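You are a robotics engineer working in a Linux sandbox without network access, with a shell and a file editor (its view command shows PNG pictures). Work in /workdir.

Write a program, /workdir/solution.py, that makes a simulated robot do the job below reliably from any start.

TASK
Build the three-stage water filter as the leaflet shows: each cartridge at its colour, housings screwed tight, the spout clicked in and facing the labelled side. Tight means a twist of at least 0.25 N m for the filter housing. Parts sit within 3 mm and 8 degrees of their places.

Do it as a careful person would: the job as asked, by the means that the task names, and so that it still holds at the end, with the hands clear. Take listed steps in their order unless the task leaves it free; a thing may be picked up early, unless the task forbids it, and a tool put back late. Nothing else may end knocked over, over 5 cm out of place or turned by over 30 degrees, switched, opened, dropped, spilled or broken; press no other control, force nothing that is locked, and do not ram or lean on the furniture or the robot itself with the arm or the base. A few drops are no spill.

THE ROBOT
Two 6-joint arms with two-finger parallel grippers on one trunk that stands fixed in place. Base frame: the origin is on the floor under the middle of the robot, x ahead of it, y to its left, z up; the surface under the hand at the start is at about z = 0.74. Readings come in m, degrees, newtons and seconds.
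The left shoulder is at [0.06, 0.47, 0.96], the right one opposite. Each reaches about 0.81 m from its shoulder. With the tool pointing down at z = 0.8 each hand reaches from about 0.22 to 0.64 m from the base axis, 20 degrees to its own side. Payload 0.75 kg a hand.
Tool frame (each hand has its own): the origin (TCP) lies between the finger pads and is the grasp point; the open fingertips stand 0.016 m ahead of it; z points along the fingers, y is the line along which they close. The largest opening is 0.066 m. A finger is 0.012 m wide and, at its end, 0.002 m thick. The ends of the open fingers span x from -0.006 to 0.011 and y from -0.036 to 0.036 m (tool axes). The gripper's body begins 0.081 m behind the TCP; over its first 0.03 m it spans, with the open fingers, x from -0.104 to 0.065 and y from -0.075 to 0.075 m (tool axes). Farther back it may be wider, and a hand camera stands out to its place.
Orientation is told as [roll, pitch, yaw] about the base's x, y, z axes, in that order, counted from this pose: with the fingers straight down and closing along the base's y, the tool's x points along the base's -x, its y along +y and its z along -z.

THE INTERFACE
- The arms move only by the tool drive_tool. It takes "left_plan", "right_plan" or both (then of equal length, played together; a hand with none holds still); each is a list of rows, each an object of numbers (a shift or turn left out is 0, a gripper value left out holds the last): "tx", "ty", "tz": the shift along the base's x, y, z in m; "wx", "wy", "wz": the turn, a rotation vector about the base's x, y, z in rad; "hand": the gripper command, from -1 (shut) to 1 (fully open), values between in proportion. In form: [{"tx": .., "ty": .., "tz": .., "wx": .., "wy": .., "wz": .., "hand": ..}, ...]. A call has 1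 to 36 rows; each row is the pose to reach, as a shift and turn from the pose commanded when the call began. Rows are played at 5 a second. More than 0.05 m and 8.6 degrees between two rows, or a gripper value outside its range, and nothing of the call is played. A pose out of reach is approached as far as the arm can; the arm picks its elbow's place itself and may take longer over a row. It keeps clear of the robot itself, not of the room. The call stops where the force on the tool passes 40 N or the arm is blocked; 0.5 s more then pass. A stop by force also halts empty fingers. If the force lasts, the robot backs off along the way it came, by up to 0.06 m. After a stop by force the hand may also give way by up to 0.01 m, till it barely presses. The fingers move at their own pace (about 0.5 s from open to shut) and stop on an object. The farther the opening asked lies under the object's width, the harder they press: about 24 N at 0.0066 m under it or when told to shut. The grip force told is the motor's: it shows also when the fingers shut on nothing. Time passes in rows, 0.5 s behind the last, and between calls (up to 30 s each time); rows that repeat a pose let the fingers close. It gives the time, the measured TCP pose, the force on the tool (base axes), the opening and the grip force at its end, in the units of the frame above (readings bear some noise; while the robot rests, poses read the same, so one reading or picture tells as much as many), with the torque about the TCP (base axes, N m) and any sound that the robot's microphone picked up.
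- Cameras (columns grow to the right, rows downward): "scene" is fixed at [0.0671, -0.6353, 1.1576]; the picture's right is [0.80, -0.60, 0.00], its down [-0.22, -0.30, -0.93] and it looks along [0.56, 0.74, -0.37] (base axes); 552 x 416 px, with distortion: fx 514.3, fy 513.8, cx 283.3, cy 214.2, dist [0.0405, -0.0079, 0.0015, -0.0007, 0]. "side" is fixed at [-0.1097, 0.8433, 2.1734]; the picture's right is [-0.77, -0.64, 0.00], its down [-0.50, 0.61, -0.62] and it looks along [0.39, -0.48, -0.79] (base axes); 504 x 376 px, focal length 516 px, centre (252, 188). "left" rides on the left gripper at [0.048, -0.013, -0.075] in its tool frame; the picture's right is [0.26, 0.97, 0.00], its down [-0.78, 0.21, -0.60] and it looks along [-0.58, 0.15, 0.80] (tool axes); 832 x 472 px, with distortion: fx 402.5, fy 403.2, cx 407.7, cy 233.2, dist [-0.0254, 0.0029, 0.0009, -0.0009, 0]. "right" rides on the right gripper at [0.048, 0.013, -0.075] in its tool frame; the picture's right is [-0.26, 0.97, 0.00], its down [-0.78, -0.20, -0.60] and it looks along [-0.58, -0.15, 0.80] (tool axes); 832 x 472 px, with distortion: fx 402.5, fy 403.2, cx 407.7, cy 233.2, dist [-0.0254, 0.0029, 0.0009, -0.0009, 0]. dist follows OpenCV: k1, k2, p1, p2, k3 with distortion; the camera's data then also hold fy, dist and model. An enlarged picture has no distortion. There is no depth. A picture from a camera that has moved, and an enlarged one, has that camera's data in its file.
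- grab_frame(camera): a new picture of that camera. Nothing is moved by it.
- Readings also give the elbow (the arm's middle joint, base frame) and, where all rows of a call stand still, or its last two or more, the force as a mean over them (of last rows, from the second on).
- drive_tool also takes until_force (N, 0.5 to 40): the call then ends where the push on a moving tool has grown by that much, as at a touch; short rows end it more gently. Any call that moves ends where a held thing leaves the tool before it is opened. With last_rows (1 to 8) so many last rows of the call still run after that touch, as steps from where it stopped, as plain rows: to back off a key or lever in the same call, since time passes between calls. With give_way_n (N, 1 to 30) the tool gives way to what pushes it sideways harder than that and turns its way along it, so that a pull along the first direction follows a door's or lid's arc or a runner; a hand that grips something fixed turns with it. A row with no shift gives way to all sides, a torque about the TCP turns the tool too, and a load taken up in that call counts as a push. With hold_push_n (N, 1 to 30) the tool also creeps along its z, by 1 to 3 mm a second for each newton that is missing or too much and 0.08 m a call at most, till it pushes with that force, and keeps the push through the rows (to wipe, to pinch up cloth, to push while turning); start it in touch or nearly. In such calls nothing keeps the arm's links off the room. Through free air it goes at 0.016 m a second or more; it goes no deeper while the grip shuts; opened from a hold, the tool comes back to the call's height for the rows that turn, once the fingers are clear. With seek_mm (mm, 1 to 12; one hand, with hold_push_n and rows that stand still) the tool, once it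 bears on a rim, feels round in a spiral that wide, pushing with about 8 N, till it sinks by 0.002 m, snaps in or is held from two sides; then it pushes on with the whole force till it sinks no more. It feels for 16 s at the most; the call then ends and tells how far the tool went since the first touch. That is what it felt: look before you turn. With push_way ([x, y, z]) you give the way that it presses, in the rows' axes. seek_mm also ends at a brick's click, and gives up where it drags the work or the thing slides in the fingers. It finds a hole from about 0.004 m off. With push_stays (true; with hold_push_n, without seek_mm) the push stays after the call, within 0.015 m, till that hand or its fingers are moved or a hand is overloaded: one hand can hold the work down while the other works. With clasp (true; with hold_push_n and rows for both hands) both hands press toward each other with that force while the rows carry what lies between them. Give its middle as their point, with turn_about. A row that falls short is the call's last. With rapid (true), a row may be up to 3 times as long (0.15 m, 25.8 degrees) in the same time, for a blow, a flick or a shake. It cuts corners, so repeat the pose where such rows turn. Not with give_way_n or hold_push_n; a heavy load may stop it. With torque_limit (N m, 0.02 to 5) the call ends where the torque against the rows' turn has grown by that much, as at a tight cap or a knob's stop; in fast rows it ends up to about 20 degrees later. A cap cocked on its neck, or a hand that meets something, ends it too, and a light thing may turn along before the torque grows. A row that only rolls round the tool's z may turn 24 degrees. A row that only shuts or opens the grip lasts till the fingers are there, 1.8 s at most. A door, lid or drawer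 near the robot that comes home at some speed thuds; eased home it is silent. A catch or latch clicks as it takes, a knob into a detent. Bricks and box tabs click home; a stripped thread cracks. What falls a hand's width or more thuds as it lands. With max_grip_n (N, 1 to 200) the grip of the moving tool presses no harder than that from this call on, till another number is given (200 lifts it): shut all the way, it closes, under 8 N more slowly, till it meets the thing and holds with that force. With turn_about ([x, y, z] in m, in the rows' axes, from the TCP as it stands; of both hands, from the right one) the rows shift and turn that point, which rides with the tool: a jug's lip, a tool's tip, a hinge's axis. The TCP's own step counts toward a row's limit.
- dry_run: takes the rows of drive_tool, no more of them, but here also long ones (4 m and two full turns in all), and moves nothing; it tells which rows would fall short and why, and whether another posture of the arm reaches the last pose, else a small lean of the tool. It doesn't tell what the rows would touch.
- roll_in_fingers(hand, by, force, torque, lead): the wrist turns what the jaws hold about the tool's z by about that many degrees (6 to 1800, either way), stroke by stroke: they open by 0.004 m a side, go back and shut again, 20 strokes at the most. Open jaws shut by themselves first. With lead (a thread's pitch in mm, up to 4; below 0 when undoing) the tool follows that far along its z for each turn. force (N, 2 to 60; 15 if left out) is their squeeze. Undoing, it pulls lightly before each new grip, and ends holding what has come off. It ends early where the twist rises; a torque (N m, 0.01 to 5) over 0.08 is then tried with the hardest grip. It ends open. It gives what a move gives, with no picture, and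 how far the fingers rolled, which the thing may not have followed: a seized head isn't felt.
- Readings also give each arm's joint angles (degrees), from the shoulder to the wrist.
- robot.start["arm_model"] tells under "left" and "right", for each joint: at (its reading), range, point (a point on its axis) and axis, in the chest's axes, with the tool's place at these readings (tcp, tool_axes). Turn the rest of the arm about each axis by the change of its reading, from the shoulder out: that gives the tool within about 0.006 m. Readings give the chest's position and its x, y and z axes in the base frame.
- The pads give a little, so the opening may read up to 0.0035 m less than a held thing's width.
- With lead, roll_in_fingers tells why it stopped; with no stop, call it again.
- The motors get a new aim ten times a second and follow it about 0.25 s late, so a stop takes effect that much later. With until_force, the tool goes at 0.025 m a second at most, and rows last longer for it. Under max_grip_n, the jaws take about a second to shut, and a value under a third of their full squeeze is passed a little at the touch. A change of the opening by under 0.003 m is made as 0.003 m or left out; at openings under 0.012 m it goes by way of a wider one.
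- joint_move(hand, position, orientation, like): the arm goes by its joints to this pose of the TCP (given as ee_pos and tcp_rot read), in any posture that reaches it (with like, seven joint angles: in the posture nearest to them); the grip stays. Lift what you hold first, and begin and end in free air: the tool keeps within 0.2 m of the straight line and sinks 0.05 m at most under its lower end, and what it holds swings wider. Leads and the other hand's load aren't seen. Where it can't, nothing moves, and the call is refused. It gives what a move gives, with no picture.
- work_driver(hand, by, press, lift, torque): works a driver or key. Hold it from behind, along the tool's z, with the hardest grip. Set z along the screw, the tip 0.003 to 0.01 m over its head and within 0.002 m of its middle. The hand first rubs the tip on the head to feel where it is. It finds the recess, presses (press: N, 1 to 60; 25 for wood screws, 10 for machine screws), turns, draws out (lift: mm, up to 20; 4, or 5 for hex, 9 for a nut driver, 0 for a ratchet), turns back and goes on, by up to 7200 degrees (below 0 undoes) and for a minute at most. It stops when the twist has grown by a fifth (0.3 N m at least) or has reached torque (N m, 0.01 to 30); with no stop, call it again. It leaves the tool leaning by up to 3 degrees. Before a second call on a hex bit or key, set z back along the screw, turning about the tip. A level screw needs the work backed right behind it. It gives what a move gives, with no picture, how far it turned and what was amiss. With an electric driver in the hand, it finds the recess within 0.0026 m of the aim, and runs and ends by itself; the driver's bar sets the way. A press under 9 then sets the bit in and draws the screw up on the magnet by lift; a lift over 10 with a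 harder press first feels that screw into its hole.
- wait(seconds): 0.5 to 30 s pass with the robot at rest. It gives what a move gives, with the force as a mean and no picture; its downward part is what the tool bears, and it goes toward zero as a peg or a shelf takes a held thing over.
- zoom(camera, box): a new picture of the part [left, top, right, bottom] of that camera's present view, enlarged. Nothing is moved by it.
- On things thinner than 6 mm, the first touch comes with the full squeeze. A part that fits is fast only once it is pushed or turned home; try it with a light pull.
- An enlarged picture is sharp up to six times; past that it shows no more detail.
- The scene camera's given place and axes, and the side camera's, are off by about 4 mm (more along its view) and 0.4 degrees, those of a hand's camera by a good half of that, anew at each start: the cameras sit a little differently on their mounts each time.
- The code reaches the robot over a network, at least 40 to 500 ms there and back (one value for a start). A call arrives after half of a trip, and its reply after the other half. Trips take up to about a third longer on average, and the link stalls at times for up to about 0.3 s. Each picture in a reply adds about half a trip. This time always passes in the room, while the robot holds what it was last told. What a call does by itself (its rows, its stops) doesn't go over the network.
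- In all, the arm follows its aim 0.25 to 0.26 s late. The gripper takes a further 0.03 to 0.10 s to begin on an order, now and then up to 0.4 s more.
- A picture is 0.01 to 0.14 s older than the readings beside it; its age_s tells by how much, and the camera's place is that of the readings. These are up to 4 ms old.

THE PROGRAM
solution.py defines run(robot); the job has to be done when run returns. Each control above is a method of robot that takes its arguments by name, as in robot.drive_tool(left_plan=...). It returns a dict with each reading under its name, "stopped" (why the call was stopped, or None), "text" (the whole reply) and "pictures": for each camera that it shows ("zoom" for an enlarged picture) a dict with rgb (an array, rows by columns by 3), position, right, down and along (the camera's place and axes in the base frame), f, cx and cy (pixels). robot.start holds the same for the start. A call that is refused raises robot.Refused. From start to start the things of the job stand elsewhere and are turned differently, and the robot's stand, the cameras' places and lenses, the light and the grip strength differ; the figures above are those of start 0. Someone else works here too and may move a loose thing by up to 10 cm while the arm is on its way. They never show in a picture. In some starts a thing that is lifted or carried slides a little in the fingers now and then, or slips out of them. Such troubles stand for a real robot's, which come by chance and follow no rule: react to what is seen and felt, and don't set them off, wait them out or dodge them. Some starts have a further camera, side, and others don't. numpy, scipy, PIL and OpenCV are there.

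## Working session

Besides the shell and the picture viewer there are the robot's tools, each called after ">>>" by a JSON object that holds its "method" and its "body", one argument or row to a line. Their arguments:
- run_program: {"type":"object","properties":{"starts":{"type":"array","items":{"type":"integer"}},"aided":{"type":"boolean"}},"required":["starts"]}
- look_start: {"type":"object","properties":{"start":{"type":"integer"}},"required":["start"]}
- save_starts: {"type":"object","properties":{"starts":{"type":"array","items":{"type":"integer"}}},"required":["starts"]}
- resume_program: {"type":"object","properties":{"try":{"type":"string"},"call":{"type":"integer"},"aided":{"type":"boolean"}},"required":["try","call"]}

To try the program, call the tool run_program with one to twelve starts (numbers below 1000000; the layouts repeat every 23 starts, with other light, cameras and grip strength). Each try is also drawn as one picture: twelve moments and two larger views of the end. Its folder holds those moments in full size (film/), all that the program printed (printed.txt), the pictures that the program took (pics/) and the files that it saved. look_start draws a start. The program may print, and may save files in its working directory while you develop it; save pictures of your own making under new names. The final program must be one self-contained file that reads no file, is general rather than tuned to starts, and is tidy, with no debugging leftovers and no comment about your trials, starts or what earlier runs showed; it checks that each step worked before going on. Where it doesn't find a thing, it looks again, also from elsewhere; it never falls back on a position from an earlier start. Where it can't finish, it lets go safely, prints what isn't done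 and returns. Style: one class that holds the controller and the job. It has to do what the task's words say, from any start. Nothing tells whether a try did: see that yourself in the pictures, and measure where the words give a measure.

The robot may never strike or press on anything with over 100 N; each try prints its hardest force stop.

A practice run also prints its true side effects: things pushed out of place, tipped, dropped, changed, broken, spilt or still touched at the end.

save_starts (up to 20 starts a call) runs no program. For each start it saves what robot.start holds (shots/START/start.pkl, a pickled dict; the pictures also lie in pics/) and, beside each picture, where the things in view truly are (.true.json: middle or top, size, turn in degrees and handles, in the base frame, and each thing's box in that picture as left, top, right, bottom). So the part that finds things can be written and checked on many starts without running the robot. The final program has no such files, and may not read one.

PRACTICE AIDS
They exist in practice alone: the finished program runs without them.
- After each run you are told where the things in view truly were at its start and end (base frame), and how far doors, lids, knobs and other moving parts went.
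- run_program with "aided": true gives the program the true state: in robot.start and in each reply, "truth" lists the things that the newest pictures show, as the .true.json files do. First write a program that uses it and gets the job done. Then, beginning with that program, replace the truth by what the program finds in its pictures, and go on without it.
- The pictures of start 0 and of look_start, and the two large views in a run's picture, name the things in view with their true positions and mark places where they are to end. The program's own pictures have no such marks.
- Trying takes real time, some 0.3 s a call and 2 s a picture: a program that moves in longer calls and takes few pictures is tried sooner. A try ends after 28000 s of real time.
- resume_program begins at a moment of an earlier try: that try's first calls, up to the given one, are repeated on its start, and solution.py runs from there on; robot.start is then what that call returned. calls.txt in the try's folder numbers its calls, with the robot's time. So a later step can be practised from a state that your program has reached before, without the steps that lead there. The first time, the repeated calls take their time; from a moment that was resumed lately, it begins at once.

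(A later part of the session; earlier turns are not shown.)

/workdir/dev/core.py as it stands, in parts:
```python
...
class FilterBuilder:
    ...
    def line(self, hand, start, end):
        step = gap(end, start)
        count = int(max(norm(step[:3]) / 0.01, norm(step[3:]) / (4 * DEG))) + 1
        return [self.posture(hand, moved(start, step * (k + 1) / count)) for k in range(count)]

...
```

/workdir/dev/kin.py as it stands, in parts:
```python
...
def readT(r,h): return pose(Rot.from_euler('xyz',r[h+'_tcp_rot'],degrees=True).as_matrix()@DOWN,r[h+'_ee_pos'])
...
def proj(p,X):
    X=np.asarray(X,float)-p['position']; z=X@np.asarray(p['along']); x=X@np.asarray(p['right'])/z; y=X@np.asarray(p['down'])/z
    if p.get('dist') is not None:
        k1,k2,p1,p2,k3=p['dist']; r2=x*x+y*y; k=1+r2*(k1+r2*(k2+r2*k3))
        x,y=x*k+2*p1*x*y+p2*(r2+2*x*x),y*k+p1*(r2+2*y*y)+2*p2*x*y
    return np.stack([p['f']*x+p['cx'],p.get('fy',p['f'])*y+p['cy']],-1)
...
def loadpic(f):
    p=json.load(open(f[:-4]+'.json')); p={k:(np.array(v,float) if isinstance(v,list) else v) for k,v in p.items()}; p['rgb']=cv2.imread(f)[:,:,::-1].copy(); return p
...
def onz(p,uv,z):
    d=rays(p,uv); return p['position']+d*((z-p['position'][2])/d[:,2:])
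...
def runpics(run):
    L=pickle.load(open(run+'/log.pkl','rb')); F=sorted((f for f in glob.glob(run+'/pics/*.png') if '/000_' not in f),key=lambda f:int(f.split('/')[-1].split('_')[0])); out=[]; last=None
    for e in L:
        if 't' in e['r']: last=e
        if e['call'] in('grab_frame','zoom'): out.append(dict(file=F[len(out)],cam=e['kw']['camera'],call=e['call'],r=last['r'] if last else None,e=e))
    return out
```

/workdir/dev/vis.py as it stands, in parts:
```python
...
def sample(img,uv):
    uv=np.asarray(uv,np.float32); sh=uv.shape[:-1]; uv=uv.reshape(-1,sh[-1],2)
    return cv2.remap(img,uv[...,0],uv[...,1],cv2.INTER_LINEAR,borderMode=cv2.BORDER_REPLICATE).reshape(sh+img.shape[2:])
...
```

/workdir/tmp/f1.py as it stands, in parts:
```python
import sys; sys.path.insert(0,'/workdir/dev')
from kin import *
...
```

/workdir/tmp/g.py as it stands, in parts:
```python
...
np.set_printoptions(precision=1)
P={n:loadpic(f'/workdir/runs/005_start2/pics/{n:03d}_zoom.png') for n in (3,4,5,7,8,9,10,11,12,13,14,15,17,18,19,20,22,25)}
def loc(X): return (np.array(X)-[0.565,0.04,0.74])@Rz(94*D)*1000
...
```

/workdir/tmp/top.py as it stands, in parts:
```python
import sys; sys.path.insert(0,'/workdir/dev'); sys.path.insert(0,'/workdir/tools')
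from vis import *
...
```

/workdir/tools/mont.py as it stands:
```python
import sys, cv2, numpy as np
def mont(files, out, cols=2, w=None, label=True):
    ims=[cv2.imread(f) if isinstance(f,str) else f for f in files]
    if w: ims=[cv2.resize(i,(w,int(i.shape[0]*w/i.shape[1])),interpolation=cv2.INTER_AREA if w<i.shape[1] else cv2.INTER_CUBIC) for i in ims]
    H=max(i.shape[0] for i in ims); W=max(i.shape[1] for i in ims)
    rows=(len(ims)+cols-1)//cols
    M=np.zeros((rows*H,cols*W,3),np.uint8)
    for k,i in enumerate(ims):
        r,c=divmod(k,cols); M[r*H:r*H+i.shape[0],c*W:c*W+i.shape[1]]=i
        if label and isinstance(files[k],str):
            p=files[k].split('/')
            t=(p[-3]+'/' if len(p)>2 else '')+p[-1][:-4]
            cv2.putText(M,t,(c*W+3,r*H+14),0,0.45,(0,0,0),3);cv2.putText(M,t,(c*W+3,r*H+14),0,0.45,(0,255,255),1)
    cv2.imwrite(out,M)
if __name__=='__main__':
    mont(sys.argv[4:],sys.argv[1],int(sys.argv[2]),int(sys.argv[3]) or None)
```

>>> {"method": "resume_program", "body": {
  "try": "007_start14",
  "call": 42,
  "aided": true
}}

```text
start 14: the program ran to its end; ended at 298 s after 163 calls; force stops 0; side effects: none; picture: runs/008_start14/film.png
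truly, at the start (base frame, m): filter base middle [0.475, 0.031, 0.77], turned -166.0 degrees; sealing ring middle [0.47, 0.277, 0.753], turned -86.0 degrees; white filter cartridge middle [0.639, 0.385, 0.79], turned -86.0 degrees; sealing ring middle [0.558, 0.284, 0.753], turned -86.0 degrees; black filter cartridge middle [0.463, 0.372, 0.79], turned -86.0 degrees; sealing ring middle [0.646, 0.29, 0.753], turned -86.0 degrees; orange filter cartridge middle [0.551, 0.378, 0.79], turned -86.0 degrees; filter housing middle [0.395, -0.257, 0.768], turned -97.0 degrees; filter housing middle [0.583, -0.226, 0.801], turned -90.0 degrees; filter housing middle [0.671, -0.225, 0.801], turned -90.0 degrees; filter spout middle [0.583, -0.326, 0.818], turned -90.0 degrees; cartridge tray middle [0.555, 0.329, 0.747], turned -86.0 degrees; housing tray middle [0.584, -0.271, 0.751], turned -90.0 degrees
truly, at the end (base frame, m): filter base middle [0.475, 0.031, 0.77], turned -166.0 degrees; sealing ring middle [0.417, 0.016, 0.779], turned -76.0 degrees; white filter cartridge middle [0.58, 0.057, 0.831], turned -117.0 degrees; sealing ring middle [0.559, 0.284, 0.753], turned -80.0 degrees; black filter cartridge middle [0.498, 0.036, 0.831], turned -118.0 degrees; sealing ring middle [0.579, 0.058, 0.771], turned -61.0 degrees; orange filter cartridge middle [0.417, 0.016, 0.831], turned -128.0 degrees; filter housing middle [0.395, -0.257, 0.768], turned -97.0 degrees; filter housing middle [0.583, -0.226, 0.801], turned -90.0 degrees; filter housing middle [0.671, -0.225, 0.801], turned -90.0 degrees; filter spout middle [0.583, -0.326, 0.818], turned -90.0 degrees; cartridge tray middle [0.555, 0.33, 0.747], turned -85.0 degrees; housing tray middle [0.584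, -0.271, 0.751], turned -90.0 degrees
4.7] [0.14, 0.14, 0.09] lag [-0.16  0.46  0.46  0.2  -0.21 -0.15]
[576.4   58.84 869.  ]
push 119 227.1 [576.46  58.04 869.41] z [ 0.37 -0.3  -0.88] w 37.5 26.0 F [-2.7, 1.4, 4.4] [-0.17, -0.16, 0.0] lag [-0.13  0.17  0.55  0.03 -0.89 -0.13]
(np.float64(0.0004643184895243506), 0)
grip 127 240.1 [462.89 373.14 827.86] z [ 0.46 -0.11 -0.88] w 38.2 25.9 F [0.4, 0.7, 5.4] [0.05, 0.07, -0.05] lag [ 0.13  0.25  0.26  0.7   0.   -0.72]
 128 242.9 [460.93 374.88 945.93] z [ 0.45 -0.11 -0.89] w 38.2 25.3 F [-0.9, 0.1, -6.5] [-0.03, -0.13, 0.04] lag [ 0.05  1.12  1.42 -0.    0.08  0.3 ]
(np.float64(0.0004643071927299682), 2)
down 135 256.1 [495.53  37.85 869.48] z [ 0.33 -0.34 -0.88] w 38.2 26.1 F [1.6, -1.8, 3.1] [0.08, 0.08, 0.05] lag [ 0.09  0.39  0.36 -0.34  0.01  0.44]
[495.14  37.93 869.  ]
push 137 257.7 [495.2   38.21 869.01] z [ 0.33 -0.33 -0.88] w 38.2 25.9 F [-1.5, 2.3, 1.7] [-0.16, -0.19, -0.04] lag [ 0.12  0.15  0.51 -0.12 -0.69  0.28]
(np.float64(0.0003082105703807406), 3)
grip 148 273.7 [550.41 380.18 828.46] z [ 0.47 -0.08 -0.88] w 38.2 25.9 F [-6.6, 2.5, 1.7] [-0.04, -0.05, -0.05] lag [-0.26  0.29  1.34  1.62 -0.07 -1.8 ]
 149 276.3 [547.97 379.68 944.91] z [ 0.45 -0.08 -0.89] w 38.2 26.0 F [-0.3, -0.1, -7.6] [-0.03, -0.09, 0.04] lag [-0.35  1.64  1.46  0.29 -0.06 -0.59]
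(np.float64(0.0006033312336704866), 1)
down 155 288.1 [414.67  17.21 869.69] z [ 0.3  -0.37 -0.88] w 38.2 25.8 F [0.2, 0.7, 4.7] [0.24, 0.09, -0.05] lag [-0.08  0.32  0.38  0.5  -0.06 -0.13]
[413.9   17.02 869.  ]
push 157 289.7 [414.92  17.49 869.64] z [ 0.29 -0.37 -0.88] w 38.2 26.0 F [-4.8, 5.2, 4.8] [-0.18, -0.22, 0.03] lag [ 0.11  0.03  0.42  0.03 -0.72 -0.12]
[('filter base', [0.475, 0.031, 0.77], 0, [0.74, 0.801]), ('sealing ring', [0.417, 0.016, 0.779], 15, [0.767, 0.791]), ('white filter cartridge', [0.58, 0.057, 0.831], 0, [0.785, 0.877]), ('sealing ring', [0.559, 0.284, 0.753], 0, [0.751, 0.756]), ('black filter cartridge', [0.498, 0.036, 0.831], 0, [0.785, 0.877]), ('sealing ring', [0.579, 0.058, 0.771], 0, [0.769, 0.774]), ('orange filter cartridge', [0.417, 0.016, 0.831], 0, [0.785, 0.877]), ('filter housing', [0.395, -0.257, 0.768], 90, [0.739, 0.796]), ('filter housing', [0.583, -0.226, 0.801], 0, [0.744, 0.859]), ('filter housing', [0.671, -0.225, 0.801], 0, [0.744, 0.859]), ('filter spout', [0.583, -0.326, 0.818], 2, [0.742, 0.894]), ('cartridge tray', [0.555, 0.33, 0.747], 0, [0.74, 0.754]), ('housing tray', [0.584, -0.271, 0.751], 0, [0.74, 0.762])]
DUMP b14 163
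```

```bash
cd /workdir; head -24 runs/008_start14/printed.txt | cut -c1-200; L=($(ls runs/008_start14/pics/*left.png | tail -18)); Z=($(ls runs/008_start14/pics/*zoom.png)); python3 tools/mont.py tmp/a.png 4 400 ${L[1]} ${L[2]} ${L[4]} ${Z[1]} ${L[6]} ${L[7]} ${L[9]} ${Z[4]} ${L[11]} ${L[12]} ${L[13]} ${L[15]}
```

```text
(np.float64(0.0004870894805079033), 0)
(np.float64(0.0017874514177962646), 8)
 14 83.3 [468.55 280.1  766.31] z [ 0.27 -0.39 -0.88] w 66.0 0.0 F [-2.8, -1.3, 18.1] [1.43, -0.01, 0.31] lag [-0.77 -1.   -0.55  0.55 -0.19 -0.12]
grip 16 84.9 [467.78 278.32 766.56] z [ 0.27 -0.39 -0.88] w 30.5 26.0 F [-2.0, -1.6, 20.0] [0.55, 0.46, -0.34] lag [-0.8  -0.95 -0.61 -0.14  0.27  0.68]
 17 87.2 [465.81 281.19 843.25] z [ 0.26 -0.38 -0.89] w 26.5 25.5 F [-1.5, 0.1, -5.4] [0.0, -0.06, -0.04] lag [-0.11  1.6   0.85  0.29  0.34  0.11]
(np.float64(0.0006862889436175466), 2)
down 24 99.1 [414.09  16.61 796.64] z [ 0.3  -0.39 -0.87] w 56.3 26.1 F [-5.3, 7.3, 15.5] [0.23, 0.16, -0.03] lag [ 0.02 -0.76  0.53  0.17  0.13  0.3 ]
(np.float64(0.0006754092006163888), 3)
(np.float64(0.0011165288658381897), 8)
 44 123.9 [556.04 288.3  765.77] z [ 0.27 -0.38 -0.88] w 66.0 0.1 F [-1.2, -0.3, 12.1] [0.87, 0.07, 0.01] lag [-0.47 -0.38 -0.42  0.98 -0.39 -0.65]
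grip 46 125.5 [556.01 288.32 765.79] z [ 0.27 -0.38 -0.88] w 53.2 0.6 F [-2.2, -1.7, 12.6] [0.91, -0.01, 0.14] lag [-0.44 -0.37 -0.45  0.96 -0.31 -0.67]
 47 127.8 [553.67 288.39 843.25] z [ 0.27 -0.38 -0.88] w 53.0 0.1 F [-1.2, 0.8, -5.0] [0.0, -0.1, 0.01] lag [-0.03  1.76  1.28 -0.02 -0.13  0.23]
(np.float64(0.001393754134934184), 8)
down 60 146.3 [491.98  39.9  787.45] z [ 0.33 -0.33 -0.88] w 53.0 0.0 F [-7.7, 5.6, 6.2] [0.22, 0.09, 0.09] lag [-0.11  0.13  0.7  -0.28  0.61  0.41]
(np.float64(0.0005431644320840037), 1)
(np.float64(0.002979605931658991), 8)
 78 168.1 [646.05 293.88 766.54] z [ 0.28 -0.38 -0.88] w 66.0 0.1 F [-7.6, 0.1, 8.3] [0.53, 0.12, 0.08] lag [-0.45 -0.24  0.75  0.33 -0.07 -0.21]
grip 80 171.1 [646.48 293.78 766.05] z [ 0.28 -0.38 -0.88] w 42.8 2.7 F [-3.8, 1.4, 9.3] [0.47, 0.26, -0.07] lag [-0.46 -0.11  0.59  0.36 -0.07  0.01]
 81 173.4 [644.28 294.92 843.81] z [ 0.27 -0.38 -0.88] w 34.0 2.2 F [1.4, -1.2, -5.4] [-0.03, -0.11, 0.01] lag [ 0.02  2.25  0.99  0.28 -0.31  0.33]
(np.float64(0.0006909643568472807), 2)
down 88 185.3 [574.15  59.89 787.47] z [ 0.37 -0.3  -0.88] w 57.0 4.4 F [0.6, -0.9, 6.4] [0.14, 0.1, 0.03] lag [-0.11  0.34  0.05 -0.    0.35 -0.  ]
(np.float64(0.0009729426887060747), 8)
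grip 105 206.4 [638.45 386.06 828.96] z [ 0.47 -0.07 -0.88] w 37.7 25.7 F [7.6, -1.3, 0.3] [0.06, 0.14, -0.06] lag [ 0.11  1.95  0.95 -0.12 -0.02  0.03]
 106 208.9 [637.42 386.13 945.75] z [ 0.46 -0.07 -0.89] w 37.7 26.2 F [-0.8, -0.6, -5.7] [-0.13, -0.13, 0.08] lag [-0.07  2.17  1.04  0.15  0.24 -0.2 ]
```

View /workdir/tmp/a.png

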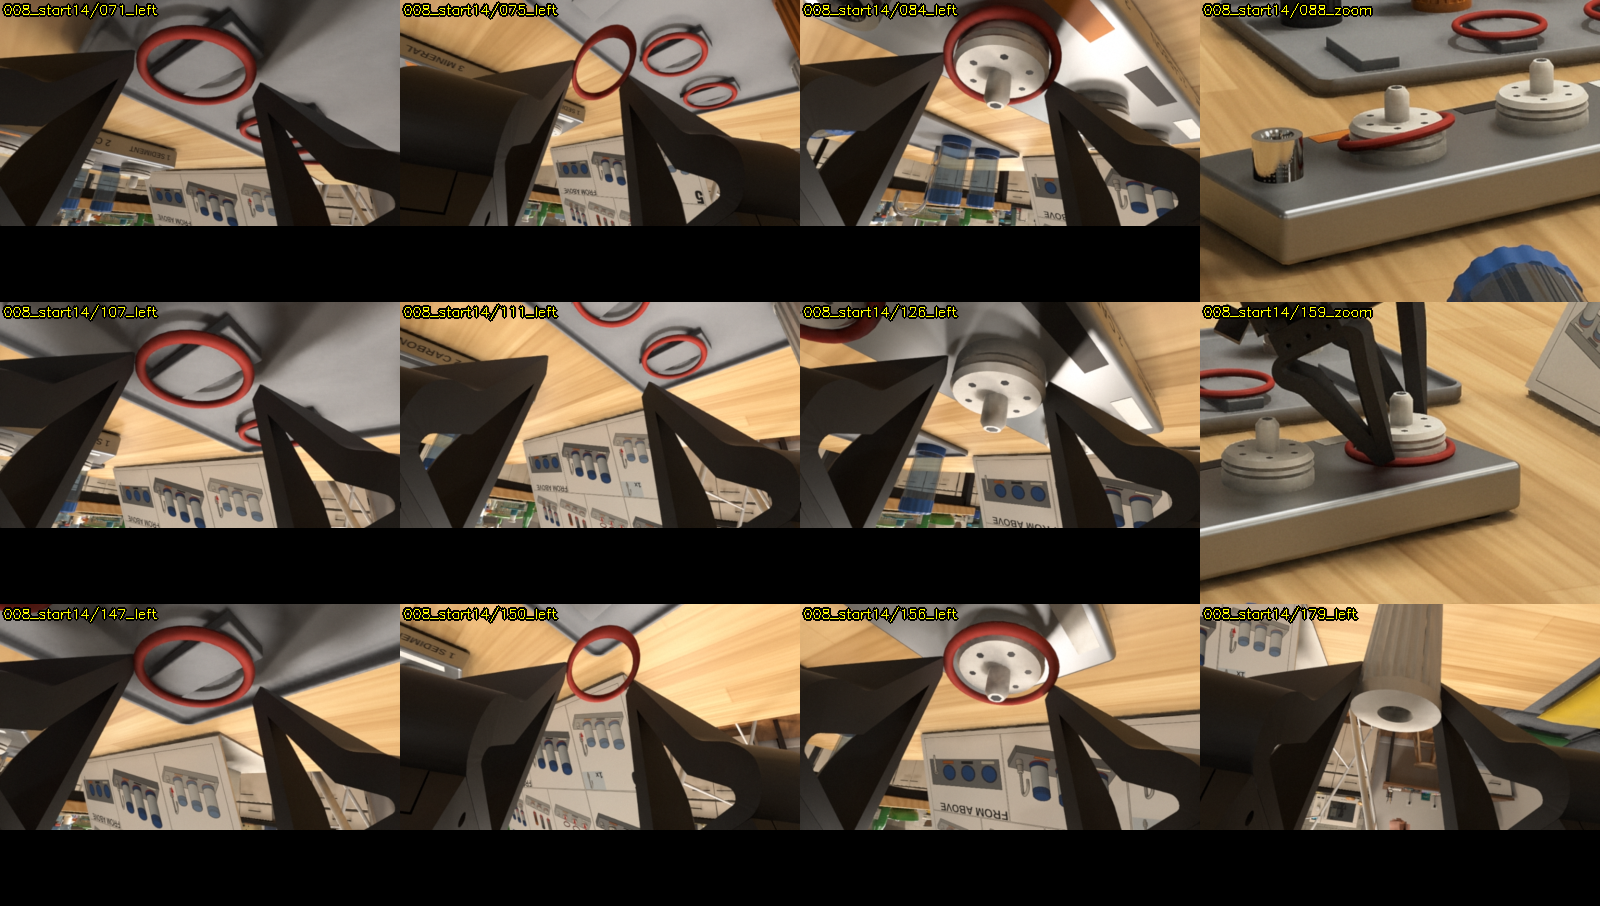

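```bash
cd /workdir; cat > tmp/g2.py <<'E'
import sys; sys.path.insert(0,'/workdir/dev'); sys.path.insert(0,'/workdir/tools')
from vis import *
from mont import mont
P=runpics('/workdir/runs/005_start2'); ims=[]
for e,ax in ((P[-2],1),(P[-1],0)):
    p=loadpic(e['file']); T=readT(e['r'],'right')
    Z,A=np.meshgrid(np.arange(-0.22,0.03,0.0004),np.arange(-0.12,0.10,0.0004),indexing='ij'); X=np.zeros(Z.shape+(3,)); X[...,2]=Z; X[...,ax]=A
    im=sample(p['rgb'],proj(p,X@T[:3,:3].T+T[:3,3]))[:,:,::-1]; im=(255*(im/255.)**0.55).astype(np.uint8).copy()
    for z in range(-220,30,20): v=int((z+220)/0.4); cv2.line(im,(0,v),(600,v),(0,200,0),1); cv2.putText(im,str(z),(0,v),0,0.4,(0,0,255))
    for a in range(-120,100,20): u=int((a+120)/0.4); cv2.line(im,(u,0),(u,700),(0,200,0),1); cv2.putText(im,str(a),(u,12),0,0.4,(0,0,255))
    ims.append(im)
mont(ims,'/workdir/tmp/a.png',2)
p=loadpic('/workdir/runs/005_start2/pics/015_zoom.png'); c=onz(p,[(265,597-417)],0.7533); print((onz(p,np.array([(211,633),(259,644),(262,571),(309,582)])-[0,417],0.751)-c)*1000)
F=[e['file'] for e in runpics('/workdir/runs/007_start14') if e['cam']=='left'][-8:-3]; print(F)
ims=[(255*(cv2.imread(f)/255.)**0.5).astype(np.uint8) for f in (F[4],F[2])]
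mont(ims,'/workdir/tmp/b.png',1)
E
python3 tmp/g2.py
```

```text
[[-11.0835 -34.8025  -2.3   ]
 [ 10.7644 -33.3172  -2.3   ]
 [-10.6721  23.3882  -2.3   ]
 [ 11.5513  24.3527  -2.3   ]]
['/workdir/runs/007_start14/pics/055_left.png', '/workdir/runs/007_start14/pics/057_left.png', '/workdir/runs/007_start14/pics/059_left.png', '/workdir/runs/007_start14/pics/062_left.png', '/workdir/runs/007_start14/pics/064_left.png']
```

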